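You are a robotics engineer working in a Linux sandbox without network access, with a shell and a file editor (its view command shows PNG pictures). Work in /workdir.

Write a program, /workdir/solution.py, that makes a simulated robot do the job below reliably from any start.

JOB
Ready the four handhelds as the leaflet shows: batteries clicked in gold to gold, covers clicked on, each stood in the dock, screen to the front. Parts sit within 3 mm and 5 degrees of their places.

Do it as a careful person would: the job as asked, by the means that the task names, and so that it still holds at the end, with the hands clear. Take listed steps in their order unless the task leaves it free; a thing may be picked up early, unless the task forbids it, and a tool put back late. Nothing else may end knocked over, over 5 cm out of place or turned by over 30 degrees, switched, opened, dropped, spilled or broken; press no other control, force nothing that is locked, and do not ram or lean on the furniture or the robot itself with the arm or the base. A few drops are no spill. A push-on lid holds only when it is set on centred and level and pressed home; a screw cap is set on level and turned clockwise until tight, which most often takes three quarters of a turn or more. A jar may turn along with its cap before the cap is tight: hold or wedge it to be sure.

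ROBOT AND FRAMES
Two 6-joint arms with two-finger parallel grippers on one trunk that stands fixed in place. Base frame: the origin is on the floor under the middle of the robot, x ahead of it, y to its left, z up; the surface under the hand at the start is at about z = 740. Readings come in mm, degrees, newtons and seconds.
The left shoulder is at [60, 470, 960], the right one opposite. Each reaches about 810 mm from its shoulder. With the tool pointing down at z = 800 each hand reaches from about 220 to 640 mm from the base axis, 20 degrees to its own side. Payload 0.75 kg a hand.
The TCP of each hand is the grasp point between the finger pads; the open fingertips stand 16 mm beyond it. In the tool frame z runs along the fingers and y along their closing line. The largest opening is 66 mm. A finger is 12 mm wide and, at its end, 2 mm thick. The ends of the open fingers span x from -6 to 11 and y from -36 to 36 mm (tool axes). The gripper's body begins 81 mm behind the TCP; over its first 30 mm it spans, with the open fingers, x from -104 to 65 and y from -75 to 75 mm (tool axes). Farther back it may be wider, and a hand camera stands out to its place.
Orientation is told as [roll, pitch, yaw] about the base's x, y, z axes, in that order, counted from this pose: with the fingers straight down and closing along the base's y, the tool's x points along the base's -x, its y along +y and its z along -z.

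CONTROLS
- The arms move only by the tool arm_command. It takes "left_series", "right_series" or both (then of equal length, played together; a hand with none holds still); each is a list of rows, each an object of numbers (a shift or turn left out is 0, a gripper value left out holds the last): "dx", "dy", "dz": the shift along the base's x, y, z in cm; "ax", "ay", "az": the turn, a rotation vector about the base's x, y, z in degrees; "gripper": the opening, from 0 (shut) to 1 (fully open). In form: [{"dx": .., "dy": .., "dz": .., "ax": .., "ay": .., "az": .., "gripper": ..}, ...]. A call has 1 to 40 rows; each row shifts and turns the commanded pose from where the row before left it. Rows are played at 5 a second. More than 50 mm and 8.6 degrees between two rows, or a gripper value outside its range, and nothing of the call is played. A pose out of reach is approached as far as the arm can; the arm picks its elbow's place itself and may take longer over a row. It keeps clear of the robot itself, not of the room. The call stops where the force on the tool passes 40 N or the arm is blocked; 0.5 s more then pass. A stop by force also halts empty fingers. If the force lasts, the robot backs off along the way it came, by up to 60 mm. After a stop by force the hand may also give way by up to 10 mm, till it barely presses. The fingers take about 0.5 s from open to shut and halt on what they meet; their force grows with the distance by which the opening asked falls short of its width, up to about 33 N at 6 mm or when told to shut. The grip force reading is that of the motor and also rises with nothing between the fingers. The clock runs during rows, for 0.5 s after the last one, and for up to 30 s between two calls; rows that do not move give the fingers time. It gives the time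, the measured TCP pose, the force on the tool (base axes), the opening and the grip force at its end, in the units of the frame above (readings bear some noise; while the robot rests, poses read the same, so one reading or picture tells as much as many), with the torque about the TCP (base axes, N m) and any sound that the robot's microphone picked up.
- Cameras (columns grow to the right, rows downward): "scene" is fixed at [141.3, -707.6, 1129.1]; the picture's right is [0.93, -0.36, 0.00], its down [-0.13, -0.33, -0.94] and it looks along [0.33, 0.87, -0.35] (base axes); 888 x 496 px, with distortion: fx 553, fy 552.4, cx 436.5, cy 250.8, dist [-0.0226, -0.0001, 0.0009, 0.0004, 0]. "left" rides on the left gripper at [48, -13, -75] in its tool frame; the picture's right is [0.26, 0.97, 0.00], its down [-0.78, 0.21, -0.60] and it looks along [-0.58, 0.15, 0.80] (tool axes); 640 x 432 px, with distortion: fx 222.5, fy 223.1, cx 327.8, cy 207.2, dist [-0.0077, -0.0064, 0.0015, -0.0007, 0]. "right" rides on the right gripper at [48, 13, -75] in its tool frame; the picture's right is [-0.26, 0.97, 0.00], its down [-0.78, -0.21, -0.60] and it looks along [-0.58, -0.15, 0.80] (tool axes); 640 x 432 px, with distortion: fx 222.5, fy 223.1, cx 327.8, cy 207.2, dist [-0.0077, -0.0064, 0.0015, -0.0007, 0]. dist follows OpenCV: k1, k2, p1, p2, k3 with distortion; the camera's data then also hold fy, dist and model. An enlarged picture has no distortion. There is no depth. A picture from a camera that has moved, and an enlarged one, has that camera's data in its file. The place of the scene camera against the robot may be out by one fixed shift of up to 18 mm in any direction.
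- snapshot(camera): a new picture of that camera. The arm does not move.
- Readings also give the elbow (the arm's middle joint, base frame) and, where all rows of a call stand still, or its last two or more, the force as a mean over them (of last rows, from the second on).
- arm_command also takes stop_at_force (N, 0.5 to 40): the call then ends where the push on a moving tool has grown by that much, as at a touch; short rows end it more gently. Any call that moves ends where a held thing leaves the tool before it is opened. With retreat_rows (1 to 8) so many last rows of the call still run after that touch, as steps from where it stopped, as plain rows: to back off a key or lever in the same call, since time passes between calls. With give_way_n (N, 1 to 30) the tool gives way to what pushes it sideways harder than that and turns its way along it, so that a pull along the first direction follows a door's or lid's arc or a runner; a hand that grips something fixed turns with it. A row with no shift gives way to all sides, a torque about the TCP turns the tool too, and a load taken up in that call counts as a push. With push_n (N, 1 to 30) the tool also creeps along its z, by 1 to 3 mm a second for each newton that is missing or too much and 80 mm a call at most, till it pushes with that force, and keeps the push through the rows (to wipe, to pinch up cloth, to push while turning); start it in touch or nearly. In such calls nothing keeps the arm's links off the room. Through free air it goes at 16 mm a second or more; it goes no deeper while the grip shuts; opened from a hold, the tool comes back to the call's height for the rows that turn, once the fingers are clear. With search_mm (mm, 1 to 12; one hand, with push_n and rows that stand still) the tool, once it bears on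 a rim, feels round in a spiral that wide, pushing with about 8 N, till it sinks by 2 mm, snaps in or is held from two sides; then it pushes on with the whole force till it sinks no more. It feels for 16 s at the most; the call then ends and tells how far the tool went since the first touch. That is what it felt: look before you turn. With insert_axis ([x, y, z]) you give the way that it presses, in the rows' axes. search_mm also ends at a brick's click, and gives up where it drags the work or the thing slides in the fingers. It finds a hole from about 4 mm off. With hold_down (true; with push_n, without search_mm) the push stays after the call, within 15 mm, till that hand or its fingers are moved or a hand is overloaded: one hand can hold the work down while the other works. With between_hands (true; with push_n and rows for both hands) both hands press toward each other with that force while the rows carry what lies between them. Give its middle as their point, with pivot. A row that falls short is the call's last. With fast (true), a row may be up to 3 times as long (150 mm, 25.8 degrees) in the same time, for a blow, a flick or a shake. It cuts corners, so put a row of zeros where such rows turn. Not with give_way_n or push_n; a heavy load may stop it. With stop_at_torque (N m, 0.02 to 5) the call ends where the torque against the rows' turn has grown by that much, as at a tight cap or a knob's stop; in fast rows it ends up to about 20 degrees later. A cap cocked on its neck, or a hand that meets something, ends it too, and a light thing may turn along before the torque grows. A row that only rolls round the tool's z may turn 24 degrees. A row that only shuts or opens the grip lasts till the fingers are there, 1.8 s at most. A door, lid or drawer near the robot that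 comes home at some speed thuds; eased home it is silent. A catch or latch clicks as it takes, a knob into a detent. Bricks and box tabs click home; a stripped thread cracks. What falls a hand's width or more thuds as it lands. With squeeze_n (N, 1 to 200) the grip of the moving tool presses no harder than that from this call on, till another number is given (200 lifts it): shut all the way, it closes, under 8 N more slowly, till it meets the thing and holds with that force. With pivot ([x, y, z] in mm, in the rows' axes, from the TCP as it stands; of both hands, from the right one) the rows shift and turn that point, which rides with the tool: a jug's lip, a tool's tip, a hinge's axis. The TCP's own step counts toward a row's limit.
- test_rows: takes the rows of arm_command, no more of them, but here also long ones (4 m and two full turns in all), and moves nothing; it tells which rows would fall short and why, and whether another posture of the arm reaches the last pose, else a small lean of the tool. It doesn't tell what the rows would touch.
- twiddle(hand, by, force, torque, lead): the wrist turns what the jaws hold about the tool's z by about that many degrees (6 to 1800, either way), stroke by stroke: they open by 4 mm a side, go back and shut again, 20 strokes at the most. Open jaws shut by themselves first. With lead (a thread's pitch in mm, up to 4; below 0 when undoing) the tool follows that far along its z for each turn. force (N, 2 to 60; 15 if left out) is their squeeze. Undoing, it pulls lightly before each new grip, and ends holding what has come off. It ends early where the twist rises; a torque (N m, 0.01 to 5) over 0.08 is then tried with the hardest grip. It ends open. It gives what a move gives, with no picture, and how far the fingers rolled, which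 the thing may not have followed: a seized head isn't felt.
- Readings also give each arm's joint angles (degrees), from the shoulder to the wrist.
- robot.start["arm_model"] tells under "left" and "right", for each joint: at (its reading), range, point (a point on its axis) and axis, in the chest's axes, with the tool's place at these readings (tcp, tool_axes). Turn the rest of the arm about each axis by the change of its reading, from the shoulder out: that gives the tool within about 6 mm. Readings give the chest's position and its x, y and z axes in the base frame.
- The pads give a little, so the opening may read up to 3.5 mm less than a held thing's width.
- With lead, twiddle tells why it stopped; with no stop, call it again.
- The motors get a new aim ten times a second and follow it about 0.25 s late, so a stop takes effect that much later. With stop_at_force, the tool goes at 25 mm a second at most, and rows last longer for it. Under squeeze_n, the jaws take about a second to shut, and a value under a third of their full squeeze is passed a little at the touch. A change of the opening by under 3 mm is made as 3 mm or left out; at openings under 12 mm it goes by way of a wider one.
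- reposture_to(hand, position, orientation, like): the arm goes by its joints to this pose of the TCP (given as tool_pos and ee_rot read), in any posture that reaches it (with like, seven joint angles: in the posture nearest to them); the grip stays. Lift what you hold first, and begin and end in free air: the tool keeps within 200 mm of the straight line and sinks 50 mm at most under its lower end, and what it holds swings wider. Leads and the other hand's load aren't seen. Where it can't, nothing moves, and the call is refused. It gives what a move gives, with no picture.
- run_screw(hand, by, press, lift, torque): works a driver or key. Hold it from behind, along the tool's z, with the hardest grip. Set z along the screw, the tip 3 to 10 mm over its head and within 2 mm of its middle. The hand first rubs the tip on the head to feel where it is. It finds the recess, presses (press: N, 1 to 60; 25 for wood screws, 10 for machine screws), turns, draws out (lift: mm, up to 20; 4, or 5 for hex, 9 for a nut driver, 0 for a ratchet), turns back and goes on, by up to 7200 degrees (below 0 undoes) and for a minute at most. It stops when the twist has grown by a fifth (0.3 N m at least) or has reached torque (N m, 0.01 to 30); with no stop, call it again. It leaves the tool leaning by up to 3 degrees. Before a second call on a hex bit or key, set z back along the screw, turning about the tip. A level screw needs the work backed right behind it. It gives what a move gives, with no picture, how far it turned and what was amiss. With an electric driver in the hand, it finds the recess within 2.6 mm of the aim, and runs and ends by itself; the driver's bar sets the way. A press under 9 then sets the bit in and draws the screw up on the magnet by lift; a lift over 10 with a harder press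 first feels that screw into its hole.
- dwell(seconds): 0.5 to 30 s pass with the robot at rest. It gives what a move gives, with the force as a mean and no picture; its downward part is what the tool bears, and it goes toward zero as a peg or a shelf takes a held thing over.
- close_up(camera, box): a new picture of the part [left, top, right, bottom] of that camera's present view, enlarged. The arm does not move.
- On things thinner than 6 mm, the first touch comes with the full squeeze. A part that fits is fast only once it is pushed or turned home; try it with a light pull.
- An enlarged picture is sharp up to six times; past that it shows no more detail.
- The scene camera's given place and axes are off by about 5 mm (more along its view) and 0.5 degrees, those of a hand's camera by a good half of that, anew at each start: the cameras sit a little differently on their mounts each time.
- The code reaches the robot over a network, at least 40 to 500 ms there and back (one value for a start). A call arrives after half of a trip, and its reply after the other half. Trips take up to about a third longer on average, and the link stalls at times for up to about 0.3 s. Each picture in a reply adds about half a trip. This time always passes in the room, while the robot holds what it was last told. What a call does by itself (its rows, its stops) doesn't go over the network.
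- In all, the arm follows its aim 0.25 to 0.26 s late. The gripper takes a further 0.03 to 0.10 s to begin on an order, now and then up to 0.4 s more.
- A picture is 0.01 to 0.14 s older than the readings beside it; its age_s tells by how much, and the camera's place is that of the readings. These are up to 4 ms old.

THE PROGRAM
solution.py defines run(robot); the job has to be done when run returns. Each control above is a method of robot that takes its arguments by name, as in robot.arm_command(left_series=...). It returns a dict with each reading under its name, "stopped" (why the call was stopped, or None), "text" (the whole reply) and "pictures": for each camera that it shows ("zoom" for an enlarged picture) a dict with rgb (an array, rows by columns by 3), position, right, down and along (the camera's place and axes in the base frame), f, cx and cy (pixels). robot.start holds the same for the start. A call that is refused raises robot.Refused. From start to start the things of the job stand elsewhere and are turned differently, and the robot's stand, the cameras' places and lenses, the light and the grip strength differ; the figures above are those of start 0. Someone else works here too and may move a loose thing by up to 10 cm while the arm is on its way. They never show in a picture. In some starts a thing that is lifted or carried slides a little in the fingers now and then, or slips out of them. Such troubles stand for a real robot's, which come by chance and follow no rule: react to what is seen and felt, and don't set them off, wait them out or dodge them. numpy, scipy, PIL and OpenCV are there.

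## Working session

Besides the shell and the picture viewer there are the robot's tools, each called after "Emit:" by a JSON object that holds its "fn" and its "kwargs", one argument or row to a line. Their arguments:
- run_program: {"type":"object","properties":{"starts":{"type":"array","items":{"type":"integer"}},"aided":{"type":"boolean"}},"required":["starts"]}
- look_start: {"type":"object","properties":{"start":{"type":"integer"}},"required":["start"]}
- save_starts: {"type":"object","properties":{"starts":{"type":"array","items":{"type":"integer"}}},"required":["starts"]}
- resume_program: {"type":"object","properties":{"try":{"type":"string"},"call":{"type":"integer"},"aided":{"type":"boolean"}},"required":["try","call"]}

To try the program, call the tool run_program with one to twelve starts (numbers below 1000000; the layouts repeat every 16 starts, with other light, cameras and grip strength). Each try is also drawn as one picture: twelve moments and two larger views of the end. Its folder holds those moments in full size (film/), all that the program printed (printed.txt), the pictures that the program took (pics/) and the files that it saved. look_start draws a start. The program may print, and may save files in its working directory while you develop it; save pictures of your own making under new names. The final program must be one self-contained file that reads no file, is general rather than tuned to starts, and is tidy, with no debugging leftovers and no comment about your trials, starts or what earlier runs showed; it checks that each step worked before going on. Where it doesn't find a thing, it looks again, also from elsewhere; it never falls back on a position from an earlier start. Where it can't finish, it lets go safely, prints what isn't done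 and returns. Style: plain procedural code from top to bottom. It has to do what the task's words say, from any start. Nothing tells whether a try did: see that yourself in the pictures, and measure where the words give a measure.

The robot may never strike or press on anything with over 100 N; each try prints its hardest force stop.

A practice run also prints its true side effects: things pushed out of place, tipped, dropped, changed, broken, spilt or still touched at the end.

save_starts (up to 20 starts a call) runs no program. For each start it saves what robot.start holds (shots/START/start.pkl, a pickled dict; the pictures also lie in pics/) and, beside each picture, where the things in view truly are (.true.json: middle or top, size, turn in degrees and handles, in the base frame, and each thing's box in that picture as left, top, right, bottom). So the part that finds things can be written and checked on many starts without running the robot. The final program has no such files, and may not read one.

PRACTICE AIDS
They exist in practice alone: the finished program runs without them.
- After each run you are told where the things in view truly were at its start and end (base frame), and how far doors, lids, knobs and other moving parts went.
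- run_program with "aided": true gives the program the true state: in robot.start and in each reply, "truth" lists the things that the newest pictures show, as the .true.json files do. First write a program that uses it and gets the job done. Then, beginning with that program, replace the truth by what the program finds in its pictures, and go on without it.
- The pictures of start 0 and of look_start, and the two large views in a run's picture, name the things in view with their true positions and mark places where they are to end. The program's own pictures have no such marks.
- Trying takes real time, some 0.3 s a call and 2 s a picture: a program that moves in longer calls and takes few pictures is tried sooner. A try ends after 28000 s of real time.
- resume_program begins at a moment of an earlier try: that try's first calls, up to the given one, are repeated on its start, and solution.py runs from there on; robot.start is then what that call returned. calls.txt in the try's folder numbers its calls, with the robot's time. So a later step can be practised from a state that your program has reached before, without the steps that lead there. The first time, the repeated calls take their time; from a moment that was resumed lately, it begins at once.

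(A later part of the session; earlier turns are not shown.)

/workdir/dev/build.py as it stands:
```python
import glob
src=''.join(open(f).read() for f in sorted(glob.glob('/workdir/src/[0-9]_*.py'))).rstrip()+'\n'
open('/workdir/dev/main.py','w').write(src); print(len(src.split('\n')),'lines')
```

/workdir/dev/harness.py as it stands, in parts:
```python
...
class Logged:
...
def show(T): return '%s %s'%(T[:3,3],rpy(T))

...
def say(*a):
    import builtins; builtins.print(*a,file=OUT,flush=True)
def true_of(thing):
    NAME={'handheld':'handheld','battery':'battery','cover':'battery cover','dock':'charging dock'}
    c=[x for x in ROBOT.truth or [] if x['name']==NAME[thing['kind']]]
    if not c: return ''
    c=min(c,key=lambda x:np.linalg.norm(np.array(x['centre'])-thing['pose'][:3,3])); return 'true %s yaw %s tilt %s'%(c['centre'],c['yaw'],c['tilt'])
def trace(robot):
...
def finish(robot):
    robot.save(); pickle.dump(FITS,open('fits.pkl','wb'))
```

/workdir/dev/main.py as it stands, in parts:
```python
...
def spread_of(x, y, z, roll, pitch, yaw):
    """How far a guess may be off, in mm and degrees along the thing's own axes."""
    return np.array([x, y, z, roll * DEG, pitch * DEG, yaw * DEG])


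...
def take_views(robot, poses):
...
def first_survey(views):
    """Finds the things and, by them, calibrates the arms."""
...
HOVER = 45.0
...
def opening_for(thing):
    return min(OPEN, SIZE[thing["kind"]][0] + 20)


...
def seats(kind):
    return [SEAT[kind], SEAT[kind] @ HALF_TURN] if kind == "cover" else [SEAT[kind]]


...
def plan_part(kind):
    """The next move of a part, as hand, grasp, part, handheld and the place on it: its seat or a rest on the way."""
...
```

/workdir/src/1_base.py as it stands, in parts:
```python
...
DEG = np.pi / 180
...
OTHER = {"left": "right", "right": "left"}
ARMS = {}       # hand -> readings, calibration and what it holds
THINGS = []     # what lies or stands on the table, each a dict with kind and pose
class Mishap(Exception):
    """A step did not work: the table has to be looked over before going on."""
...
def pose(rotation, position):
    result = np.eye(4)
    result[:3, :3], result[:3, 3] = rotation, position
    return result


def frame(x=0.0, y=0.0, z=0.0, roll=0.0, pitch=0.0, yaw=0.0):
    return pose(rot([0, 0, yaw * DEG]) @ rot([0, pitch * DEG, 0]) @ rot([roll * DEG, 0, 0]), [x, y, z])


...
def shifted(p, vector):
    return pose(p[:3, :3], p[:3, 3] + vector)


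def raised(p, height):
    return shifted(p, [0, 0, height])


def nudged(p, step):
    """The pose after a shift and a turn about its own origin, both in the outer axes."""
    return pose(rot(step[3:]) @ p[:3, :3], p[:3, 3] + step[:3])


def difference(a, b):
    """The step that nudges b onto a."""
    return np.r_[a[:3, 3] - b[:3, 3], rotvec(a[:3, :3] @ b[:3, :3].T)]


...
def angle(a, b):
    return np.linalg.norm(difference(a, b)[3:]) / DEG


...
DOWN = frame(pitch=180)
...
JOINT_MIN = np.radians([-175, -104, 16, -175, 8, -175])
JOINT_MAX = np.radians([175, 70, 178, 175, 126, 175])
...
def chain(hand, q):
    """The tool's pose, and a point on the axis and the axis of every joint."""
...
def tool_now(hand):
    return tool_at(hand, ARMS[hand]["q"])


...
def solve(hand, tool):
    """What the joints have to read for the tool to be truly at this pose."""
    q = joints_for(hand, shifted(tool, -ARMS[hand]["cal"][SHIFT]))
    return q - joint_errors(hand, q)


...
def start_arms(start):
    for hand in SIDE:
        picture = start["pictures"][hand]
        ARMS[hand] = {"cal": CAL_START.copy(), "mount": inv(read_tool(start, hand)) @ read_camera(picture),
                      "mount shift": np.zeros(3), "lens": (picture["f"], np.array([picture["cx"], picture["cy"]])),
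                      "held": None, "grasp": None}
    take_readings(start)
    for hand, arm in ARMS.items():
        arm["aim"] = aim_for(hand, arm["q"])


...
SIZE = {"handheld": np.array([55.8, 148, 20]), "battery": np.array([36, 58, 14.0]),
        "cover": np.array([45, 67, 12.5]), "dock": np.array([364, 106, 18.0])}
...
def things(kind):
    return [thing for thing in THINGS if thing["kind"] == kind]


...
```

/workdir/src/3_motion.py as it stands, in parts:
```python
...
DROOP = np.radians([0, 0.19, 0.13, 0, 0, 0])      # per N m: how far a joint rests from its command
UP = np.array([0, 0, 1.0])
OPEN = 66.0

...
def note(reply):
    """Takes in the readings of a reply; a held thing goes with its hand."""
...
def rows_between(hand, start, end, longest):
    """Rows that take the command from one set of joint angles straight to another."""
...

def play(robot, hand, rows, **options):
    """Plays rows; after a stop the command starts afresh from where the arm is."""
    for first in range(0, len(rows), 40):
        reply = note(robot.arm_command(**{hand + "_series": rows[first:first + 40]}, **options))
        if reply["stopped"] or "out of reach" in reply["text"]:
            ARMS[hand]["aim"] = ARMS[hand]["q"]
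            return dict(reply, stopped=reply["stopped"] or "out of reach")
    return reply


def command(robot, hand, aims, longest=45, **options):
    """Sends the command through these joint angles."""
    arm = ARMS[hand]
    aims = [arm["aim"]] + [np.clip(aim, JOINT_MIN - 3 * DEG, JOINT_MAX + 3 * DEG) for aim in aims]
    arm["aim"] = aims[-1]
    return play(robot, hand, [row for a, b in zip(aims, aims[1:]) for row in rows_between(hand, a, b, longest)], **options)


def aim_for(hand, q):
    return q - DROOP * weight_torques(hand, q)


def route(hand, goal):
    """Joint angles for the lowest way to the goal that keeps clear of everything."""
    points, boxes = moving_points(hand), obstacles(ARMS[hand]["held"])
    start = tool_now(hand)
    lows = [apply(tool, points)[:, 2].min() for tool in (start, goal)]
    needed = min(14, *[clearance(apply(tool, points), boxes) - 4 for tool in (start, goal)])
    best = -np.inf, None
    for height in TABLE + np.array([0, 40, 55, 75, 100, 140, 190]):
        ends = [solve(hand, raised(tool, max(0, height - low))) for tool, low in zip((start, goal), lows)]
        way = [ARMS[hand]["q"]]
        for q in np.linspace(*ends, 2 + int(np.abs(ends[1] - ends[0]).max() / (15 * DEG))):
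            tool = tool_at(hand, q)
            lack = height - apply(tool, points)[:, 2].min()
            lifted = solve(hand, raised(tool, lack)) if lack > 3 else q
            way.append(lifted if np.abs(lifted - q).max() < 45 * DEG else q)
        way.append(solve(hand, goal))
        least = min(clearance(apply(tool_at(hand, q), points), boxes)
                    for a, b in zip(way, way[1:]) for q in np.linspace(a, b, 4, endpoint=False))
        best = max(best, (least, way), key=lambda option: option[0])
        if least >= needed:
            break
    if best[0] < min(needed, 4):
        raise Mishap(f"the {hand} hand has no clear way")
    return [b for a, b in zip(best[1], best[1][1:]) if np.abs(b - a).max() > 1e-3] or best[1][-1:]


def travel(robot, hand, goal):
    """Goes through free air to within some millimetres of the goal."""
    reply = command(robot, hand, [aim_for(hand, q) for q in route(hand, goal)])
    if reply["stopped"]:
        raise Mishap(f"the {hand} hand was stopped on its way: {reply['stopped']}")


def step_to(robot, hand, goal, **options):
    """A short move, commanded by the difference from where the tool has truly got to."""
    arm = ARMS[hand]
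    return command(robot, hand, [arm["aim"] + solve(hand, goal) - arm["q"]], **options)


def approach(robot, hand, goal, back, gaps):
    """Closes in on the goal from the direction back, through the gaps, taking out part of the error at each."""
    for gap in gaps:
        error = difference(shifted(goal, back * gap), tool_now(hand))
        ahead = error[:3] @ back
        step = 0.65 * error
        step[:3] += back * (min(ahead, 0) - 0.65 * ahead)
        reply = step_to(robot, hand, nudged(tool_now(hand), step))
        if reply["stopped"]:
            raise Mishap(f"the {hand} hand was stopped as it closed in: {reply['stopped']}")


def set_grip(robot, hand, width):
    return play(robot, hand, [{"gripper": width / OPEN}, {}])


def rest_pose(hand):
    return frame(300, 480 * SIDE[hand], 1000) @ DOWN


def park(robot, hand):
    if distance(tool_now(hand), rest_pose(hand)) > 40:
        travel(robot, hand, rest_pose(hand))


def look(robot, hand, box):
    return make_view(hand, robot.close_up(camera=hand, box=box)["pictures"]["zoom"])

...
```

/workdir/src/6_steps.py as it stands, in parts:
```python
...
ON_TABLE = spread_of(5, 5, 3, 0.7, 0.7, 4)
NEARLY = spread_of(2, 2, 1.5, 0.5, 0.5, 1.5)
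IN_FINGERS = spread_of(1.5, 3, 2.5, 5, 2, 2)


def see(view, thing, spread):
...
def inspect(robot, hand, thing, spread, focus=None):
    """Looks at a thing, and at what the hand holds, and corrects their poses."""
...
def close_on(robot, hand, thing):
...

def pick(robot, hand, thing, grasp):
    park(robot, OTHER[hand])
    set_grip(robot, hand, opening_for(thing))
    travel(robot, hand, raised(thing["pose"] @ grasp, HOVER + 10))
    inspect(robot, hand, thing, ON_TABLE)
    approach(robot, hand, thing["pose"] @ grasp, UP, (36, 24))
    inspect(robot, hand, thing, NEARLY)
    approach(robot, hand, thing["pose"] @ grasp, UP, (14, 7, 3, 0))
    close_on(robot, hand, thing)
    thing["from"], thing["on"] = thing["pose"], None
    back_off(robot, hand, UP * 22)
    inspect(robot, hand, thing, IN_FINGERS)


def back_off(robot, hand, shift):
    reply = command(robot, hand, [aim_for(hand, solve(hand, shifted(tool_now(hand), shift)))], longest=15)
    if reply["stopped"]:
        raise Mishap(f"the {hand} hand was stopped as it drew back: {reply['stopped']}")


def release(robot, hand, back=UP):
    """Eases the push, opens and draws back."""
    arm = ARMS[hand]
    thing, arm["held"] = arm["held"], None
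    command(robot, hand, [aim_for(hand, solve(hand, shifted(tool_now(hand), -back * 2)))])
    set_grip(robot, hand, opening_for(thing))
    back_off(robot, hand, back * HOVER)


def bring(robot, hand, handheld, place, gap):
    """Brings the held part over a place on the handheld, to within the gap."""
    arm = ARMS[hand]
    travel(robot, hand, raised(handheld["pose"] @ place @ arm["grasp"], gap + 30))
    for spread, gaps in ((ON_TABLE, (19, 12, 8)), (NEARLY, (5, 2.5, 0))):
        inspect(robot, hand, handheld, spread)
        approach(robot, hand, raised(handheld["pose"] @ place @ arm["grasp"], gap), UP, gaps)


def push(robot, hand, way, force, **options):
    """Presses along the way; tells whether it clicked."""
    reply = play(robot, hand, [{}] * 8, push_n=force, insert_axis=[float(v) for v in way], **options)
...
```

```bash
cd /workdir && python3 - <<'E'
s=open('src/3_motion.py').read()
s=s.replace('''UP = np.array([0, 0, 1.0])
''','''STICK = np.radians([0.25, 0.32])                  # how far the command leads before joints 1 and 3 begin to move
UP = np.array([0, 0, 1.0])
''')
a=s.index('def play('); b=s.index('def command(')
s=s[:a]+'''def play(robot, hand, rows):
    """Plays rows and tells why they stopped, if they did; the command then starts afresh from where the arm is."""
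    arm = ARMS[hand]
    for first in range(0, len(rows), 40):
        reply = note(robot.arm_command(**{hand + "_series": rows[first:first + 40]}))
        arm["clicked"] |= "snap" in reply["text"]
        if reply["stopped"] or "out of reach" in reply["text"]:
            arm.update(aim=aim_for(hand, arm["q"]), adrift=True)
            return reply["stopped"] or "out of reach"
    return None


'''+s[b:]
a=s.index('def command('); b=s.index('def aim_for(')
s=s[:a]+'''def command(robot, hand, aims, longest=45):
    """Sends the command through these joint angles."""
    arm = ARMS[hand]
    aims = [arm["aim"]] + [np.clip(aim, JOINT_MIN, JOINT_MAX) for aim in aims]
    arm["aim"] = aims[-1]
    stopped = play(robot, hand, [row for a, b in zip(aims, aims[1:]) for row in rows_between(hand, a, b, longest)])
    if stopped:
        raise Mishap(f"the {hand} hand was stopped: {stopped}")


def anchor(robot, hand):
    """Gives the present aim as an absolute pose, so that the relative rows count from a known one."""
    arm = ARMS[hand]
    tool = chain(hand, arm["aim"])[0]
    r = (tool @ DOWN)[:3, :3]
    angles = np.array([np.arctan2(r[2, 1], r[2, 2]), -np.arcsin(r[2, 0]), np.arctan2(r[1, 0], r[0, 0])]) / DEG
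    try:
        note(robot.reposture_to(hand=hand, position=tool[:3, 3].tolist(), orientation=angles.tolist(),
                                like=np.insert(arm["aim"] / DEG, 2, 0).tolist()))
        arm["adrift"] = False
    except robot.Refused:
        pass


'''+s[b:]
a=s.index('def travel('); b=s.index('def set_grip(')
s=s[:a]+'''def travel(robot, hand, goal):
    """Goes through free air to within some millimetres of the goal."""
    command(robot, hand, [aim_for(hand, q) for q in route(hand, goal)])
    if ARMS[hand]["adrift"]:
        anchor(robot, hand)


def step_to(robot, hand, goal):
    """A short move from where the tool has truly got to. Joints that stick get a lead only while they are to move."""
    arm = ARMS[hand]
    change, rest = solve(hand, goal) - arm["q"], aim_for(hand, arm["q"])
    lead, sticky = arm["aim"] - rest, [0, 2]
    way = np.clip(change[sticky] / (0.2 * DEG), -1, 1)
    lead[sticky] = np.maximum(lead[sticky] * np.sign(way), STICK) * way
    command(robot, hand, [rest + lead + change], longest=25)


def offset_from(hand, goal, back):
    """How far the tool is from the goal along the direction back, and across it."""
    error = tool_now(hand)[:3, 3] - goal[:3, 3]
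    return error @ back, np.linalg.norm(np.cross(error, back))


def approach(robot, hand, goal, back, gaps, tolerance=np.inf):
    """Closes in on the goal from the direction back, through the gaps, and stays at the last until it is in line."""
    for k, gap in enumerate(list(gaps) + [gaps[-1]] * 5):
        height, aside = offset_from(hand, goal, back)
        if k >= len(gaps) and aside < tolerance:
            break
        step = 0.85 * difference(shifted(goal, back * height), tool_now(hand))
        step[:3] += back * min(gap - height, 0)
        step_to(robot, hand, nudged(tool_now(hand), step))


def back_off(robot, hand, shift):
    command(robot, hand, [aim_for(hand, solve(hand, shifted(tool_now(hand), shift)))], longest=15)


def press(robot, hand, back, force):
    """Leans harder and harder on what the tool touches until it clicks or the force is reached."""
    arm = ARMS[hand]
    for _ in range(14):
        if arm["clicked"] or arm["force"] @ back > force:
            break
        command(robot, hand, [arm["aim"] + solve(hand, shifted(tool_now(hand), -2.5 * back)) - arm["q"]])
        print("   press", arm["force"], tool_now(hand)[:3, 3])


'''+s[b:]
s=s.replace('''    return play(robot, hand, [{"gripper": width / OPEN}, {}])''','''    play(robot, hand, [{"gripper": width / OPEN}, {}])''')
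s=s.replace("needed = min(14,","needed = min(18,")
open('src/3_motion.py','w').write(s)
s=open('src/1_base.py').read()
s=s.replace('''"held": None, "grasp": None}''','''"held": None, "grasp": None, "clicked": False, "adrift": True}''')
open('src/1_base.py','w').write(s)

s=open('src/6_steps.py').read()
a=s.index('def pick(')
s=s[:a]+'''def pick(robot, hand, thing, grasp):
    park(robot, OTHER[hand])
    set_grip(robot, hand, opening_for(thing))
    travel(robot, hand, raised(thing["pose"] @ grasp, HOVER))
    inspect(robot, hand, thing, ON_TABLE)
    approach(robot, hand, thing["pose"] @ grasp, UP, (30, 20))
    inspect(robot, hand, thing, NEARLY)
    approach(robot, hand, thing["pose"] @ grasp, UP, (12, 5, 0))
    close_on(robot, hand, thing)
    thing["from"], thing["on"] = thing["pose"], None
    back_off(robot, hand, UP * 28)
    inspect(robot, hand, thing, IN_FINGERS)


def release(robot, hand, back=UP):
    """Eases the push, opens and draws back."""
    arm = ARMS[hand]
    back_off(robot, hand, -back)
    thing, arm["held"] = arm["held"], None
    set_grip(robot, hand, opening_for(thing))
    back_off(robot, hand, back * HOVER)


def bring(robot, hand, handheld, place, gap, tolerance):
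    """Brings the held part over a place on the handheld, to within the gap; gives the tool's pose at the place."""
    arm = ARMS[hand]
    for spread, gaps in ((ON_TABLE, (18, 12, 7)), (NEARLY, (4, 2, 0))):
        inspect(robot, hand, handheld, spread)
        goal = handheld["pose"] @ place @ arm["grasp"]
        approach(robot, hand, raised(goal, gap), UP, gaps, tolerance if spread is NEARLY else np.inf)
    return goal


def fit_part(robot, hand, part, handheld, seat):
    """Lowers the part into its seat, anew if it lands on the rim, and presses it home."""
    arm, rim = ARMS[hand], RIM[part["kind"]]
    arm["clicked"] = False
    for _ in range(6):
        goal = bring(robot, hand, handheld, seat, rim + 2.5, 0.9)
        approach(robot, hand, goal, UP, (rim - 2, -1))
        print("   down", offset_from(hand, goal, UP), arm["force"])
        press(robot, hand, UP, 9)
        print("   touch", offset_from(hand, goal, UP), arm["force"])
        if arm["clicked"] or offset_from(hand, goal, UP)[0] < rim / 2:
            break
        back_off(robot, hand, UP * 25)
    else:
        raise Mishap(f"the {part['kind']} does not go into its seat")
    press(robot, hand, UP, 30)
    release(robot, hand)
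    forget(part)
    handheld["parts"].append(part["kind"])
    inspect(robot, hand, handheld, ON_TABLE)
    if not arm["clicked"]:
        press_home(robot, hand, handheld, arm["grasp"][:3, :3], seat)


def press_home(robot, hand, handheld, attitude, seat):
    """Presses on the middle of the topmost part with the shut fingertips."""
    top = raised(seat, SIZE[handheld["parts"][-1]][2] / 2)
    goal = handheld["pose"] @ top @ pose(attitude, [0, 0, 0]) @ frame(-3, 0, -16)
    set_grip(robot, hand, 0)
    approach(robot, hand, goal, UP, (22, 12, 5, 0))
    press(robot, hand, UP, 33)
    back_off(robot, hand, UP * (HOVER - 5))
    set_grip(robot, hand, OPEN)
    inspect(robot, hand, handheld, ON_TABLE)


def forget(thing):
    THINGS[:] = [other for other in THINGS if other is not thing]


def move_part(robot, kind):
    hand, grasp, part, handheld, place = plan_part(kind)
    pick(robot, hand, part, grasp)
    travel(robot, hand, raised(handheld["pose"] @ place @ ARMS[hand]["grasp"], 38))
    if any(angle(place, seat) < 1 for seat in seats(kind)):
        fit_part(robot, hand, part, handheld, place)
    else:
        bring(robot, hand, handheld, place, 0, 3)
        release(robot, hand)
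        part["on"] = handheld


'''
s=s.replace('''IN_FINGERS = spread_of(1.5, 3, 2.5, 5, 2, 2)
''','''IN_FINGERS = spread_of(1.5, 3, 2.5, 5, 2, 2)
RIM = {"battery": 5.0, "cover": 9.0}      # how far above its seat a part rests that has missed it
''')
open('src/6_steps.py','w').write(s)
E
python3 dev/build.py; cat > solution.py <<'E'
import sys; sys.path.insert(0,'/workdir/dev')
from harness import *
import harness as H
def run(robot):
    robot=Logged(robot); trace(robot)
    try:
        M.start_arms(robot.start)
        M.first_survey(M.take_views(robot,M.SURVEY))
        for t in M.THINGS: say(t['kind'],show(t['pose']),true_of(t))
        for kind in ('battery','cover'):
            while M.things(kind): M.move_part(robot,kind)
        pickle.dump((M.ARMS,M.THINGS),open('state%d.pkl'%robot.n,'wb'))
    except Exception: say(traceback.format_exc()); print('failed',robot.n)
    finally: finish(robot)
E
cat > dev/tr.sh <<'E'
#!/bin/bash
# compact trace: tr.sh folder pattern
grep -E "${2:-.}" $1/trace.txt | sed 's/np.float64//g; s/  */ /g; s/\(\.[0-9]\)[0-9]\{3,\}/\1/g' | cut -c1-${3:-200}
E
chmod +x dev/tr.sh
```

```text
1101 lines
```

Emit:
{"fn": "run_program", "kwargs": {
  "starts": [1,9,4,5],
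  "aided": true
}}

```text
start 1: the program ran to its end; ended at 372 s after 317 calls; force stops 0; side effects: none; picture: runs/021_start1/film.png
truly, at the start (base frame, mm): charging dock middle [492.0, -13.0, 771.0], turned -98.0 degrees; handheld middle [283.0, 168.0, 750.0], turned -82.0 degrees; handheld middle [268.0, 69.0, 750.0], turned -97.0 degrees; handheld middle [267.0, -26.0, 750.0], turned -99.0 degrees; handheld middle [310.0, -139.0, 750.0], turned -91.0 degrees; battery middle [468.0, 310.0, 747.0], turned -147.0 degrees; battery cover middle [229.0, -252.0, 746.0], turned -73.0 degrees; battery middle [244.0, 254.0, 747.0], turned 115.0 degrees; battery cover middle [252.0, -338.0, 746.0], turned -74.0 degrees; battery middle [284.0, 331.0, 747.0], turned 124.0 degrees; battery cover middle [348.0, -226.0, 746.0], turned -89.0 degrees; battery middle [274.0, 429.0, 747.0], turned -49.0 degrees; battery cover middle [487.0, -328.0, 746.0], turned 40.0 degrees; leaflet middle [731.0, 87.0, 873.0], turned -78.0 degrees
truly, at the end (base frame, mm): charging dock middle [492.0, -13.0, 771.0], turned -98.0 degrees; handheld middle [283.0, 169.0, 750.0], turned -82.0 degrees; handheld middle [273.0, 75.0, 750.0], turned -97.0 degrees; handheld middle [270.0, -25.0, 750.0], turned -99.0 degrees; handheld middle [313.0, -136.0, 750.0], turned -90.0 degrees; battery middle [279.0, 74.0, 762.0], turned -97.0 degrees; battery cover middle [277.0, -24.0, 779.0], turned -9.0 degrees; battery middle [319.0, -136.0, 762.0], turned -90.0 degrees; battery cover middle [279.0, 74.0, 766.0], turned 83.0 degrees; battery middle [276.0, -26.0, 762.0], turned -99.0 degrees; battery cover middle [319.0, -136.0, 766.0], turned 90.0 degrees;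 battery middle [289.0, 170.0, 762.0], turned -82.0 degrees; battery cover middle [276.0, -26.0, 766.0], turned -99.0 degrees
failed 317

start 9: the program ran to its end; ended at 248 s after 139 calls; force stops 0; side effects: hh cell3 is still touched; picture: runs/021_start9/film.png
truly, at the start (base frame, mm): charging dock middle [513.0, -15.0, 771.0], turned -83.0 degrees; handheld middle [318.0, 117.0, 750.0], turned -101.0 degrees; handheld middle [343.0, 23.0, 750.0], turned -88.0 degrees; handheld middle [307.0, -63.0, 750.0], turned -99.0 degrees; handheld middle [303.0, -180.0, 750.0], turned -101.0 degrees; battery middle [255.0, 221.0, 747.0], turned 172.0 degrees; battery cover middle [302.0, -280.0, 746.0], turned 83.0 degrees; battery middle [369.0, 221.0, 747.0], turned 167.0 degrees; battery cover middle [282.0, -401.0, 746.0], turned -56.0 degrees; battery middle [514.0, 273.0, 747.0], turned -63.0 degrees; battery cover middle [556.0, -276.0, 746.0], turned -164.0 degrees; battery middle [380.0, 355.0, 747.0], turned 99.0 degrees; battery cover middle [510.0, -433.0, 746.0], turned -85.0 degrees
truly, at the end (base frame, mm): charging dock middle [513.0, -15.0, 771.0], turned -83.0 degrees; handheld middle [319.0, 115.0, 750.0], turned -101.0 degrees; handheld middle [345.0, 19.0, 750.0], turned -88.0 degrees; handheld middle [308.0, -62.0, 750.0], turned -99.0 degrees; handheld middle [303.0, -180.0, 750.0], turned -101.0 degrees; battery middle [351.0, 19.0, 762.0], turned -88.0 degrees; battery cover middle [302.0, -280.0, 746.0], turned 83.0 degrees; battery middle [369.0, 221.0, 747.0], turned 167.0 degrees; battery cover middle [282.0, -401.0, 746.0], turned -56.0 degrees; battery middle [325.0, 114.0, 762.0], turned -101.0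 degrees; battery cover middle [556.0, -276.0, 746.0], turned -164.0 degrees; battery middle [314.0, -63.0, 763.0], turned -99.0 degrees; battery cover middle [510.0, -433.0, 746.0], turned -85.0 degrees
failed 139

start 4: the program ran to its end; ended at 507 s after 419 calls; force stops 0; side effects: none; picture: runs/021_start4/film.png
truly, at the start (base frame, mm): charging dock middle [507.0, 63.0, 771.0], turned -77.0 degrees; handheld middle [291.0, 213.0, 750.0], turned -91.0 degrees; handheld middle [277.0, 121.0, 750.0], turned -83.0 degrees; handheld middle [291.0, 37.0, 750.0], turned -88.0 degrees; handheld middle [281.0, -106.0, 750.0], turned -86.0 degrees; battery middle [285.0, 326.0, 747.0], turned -128.0 degrees; battery cover middle [273.0, -211.0, 746.0], turned -87.0 degrees; battery middle [463.0, 433.0, 747.0], turned -112.0 degrees; battery cover middle [397.0, -365.0, 746.0], turned -116.0 degrees; battery middle [512.0, 310.0, 747.0], turned 67.0 degrees; battery cover middle [414.0, -188.0, 746.0], turned -113.0 degrees; battery middle [244.0, 508.0, 747.0], turned 144.0 degrees; battery cover middle [389.0, -285.0, 746.0], turned -90.0 degrees; leaflet middle [764.0, 101.0, 873.0], turned -87.0 degrees
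truly, at the end (base frame, mm): charging dock middle [507.0, 63.0, 771.0], turned -77.0 degrees; handheld middle [290.0, 214.0, 750.0], turned -91.0 degrees; handheld middle [275.0, 121.0, 750.0], turned -82.0 degrees; handheld middle [295.0, 39.0, 750.0], turned -88.0 degrees; handheld middle [284.0, -109.0, 750.0], turned -87.0 degrees; battery middle [301.0, 39.0, 762.0], turned -88.0 degrees; battery cover middle [301.0, 39.0, 766.0], turned 92.0 degrees; battery middle [290.0, -109.0, 762.0], turned -87.0 degrees; battery cover middle [296.0, 214.0, 766.0], turned 89.0 degrees; battery middle [296.0, 214.0, 762.0], turned -91.0 degrees; battery cover middle [281.0, 122.0, 766.0], turned 98.0 degrees; battery middle [281.0, 122.0, 762.0], turned -82.0 degrees; battery cover middle [290.0, -109.0, 766.0], turned 93.0 degrees

start 5: the program ran to its end; ended at 339 s after 307 calls; force stops 0; side effects: hh cover0 is still touched; picture: runs/021_start5/film.png
truly, at the start (base frame, mm): charging dock middle [560.0, 0.0, 771.0], turned -86.0 degrees; handheld middle [359.0, 168.0, 750.0], turned -88.0 degrees; handheld middle [304.0, 86.0, 750.0], turned -86.0 degrees; handheld middle [313.0, -15.0, 750.0], turned -106.0 degrees; handheld middle [320.0, -112.0, 750.0], turned -94.0 degrees; battery middle [407.0, 264.0, 747.0], turned -5.0 degrees; battery cover middle [278.0, -249.0, 746.0], turned -70.0 degrees; battery middle [544.0, 346.0, 747.0], turned -151.0 degrees; battery cover middle [335.0, -364.0, 746.0], turned -99.0 degrees; battery middle [289.0, 343.0, 747.0], turned 77.0 degrees; battery cover middle [432.0, -207.0, 746.0], turned -164.0 degrees; battery middle [391.0, 497.0, 747.0], turned -179.0 degrees; battery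 cover middle [434.0, -355.0, 746.0], turned -75.0 degrees
truly, at the end (base frame, mm): charging dock middle [560.0, 0.0, 771.0], turned -86.0 degrees; handheld middle [360.0, 167.0, 750.0], turned -88.0 degrees; handheld middle [305.0, 85.0, 750.0], turned -86.0 degrees; handheld middle [315.0, -21.0, 750.0], turned -106.0 degrees; handheld middle [323.0, -105.0, 750.0], turned -94.0 degrees; battery middle [366.0, 167.0, 762.0], turned -88.0 degrees; battery cover middle [328.0, -106.0, 792.0], turned 86.0 degrees; battery middle [329.0, -106.0, 762.0], turned -94.0 degrees; battery cover middle [335.0, -364.0, 746.0], turned -99.0 degrees; battery middle [321.0, -23.0, 762.0], turned -106.0 degrees; battery cover middle [432.0, -207.0, 746.0], turned -164.0 degrees; battery middle [311.0, 85.0, 762.0], turned -86.0 degrees; battery cover middle [434.0, -355.0, 746.0], turned -75.0 degrees
failed 307
```

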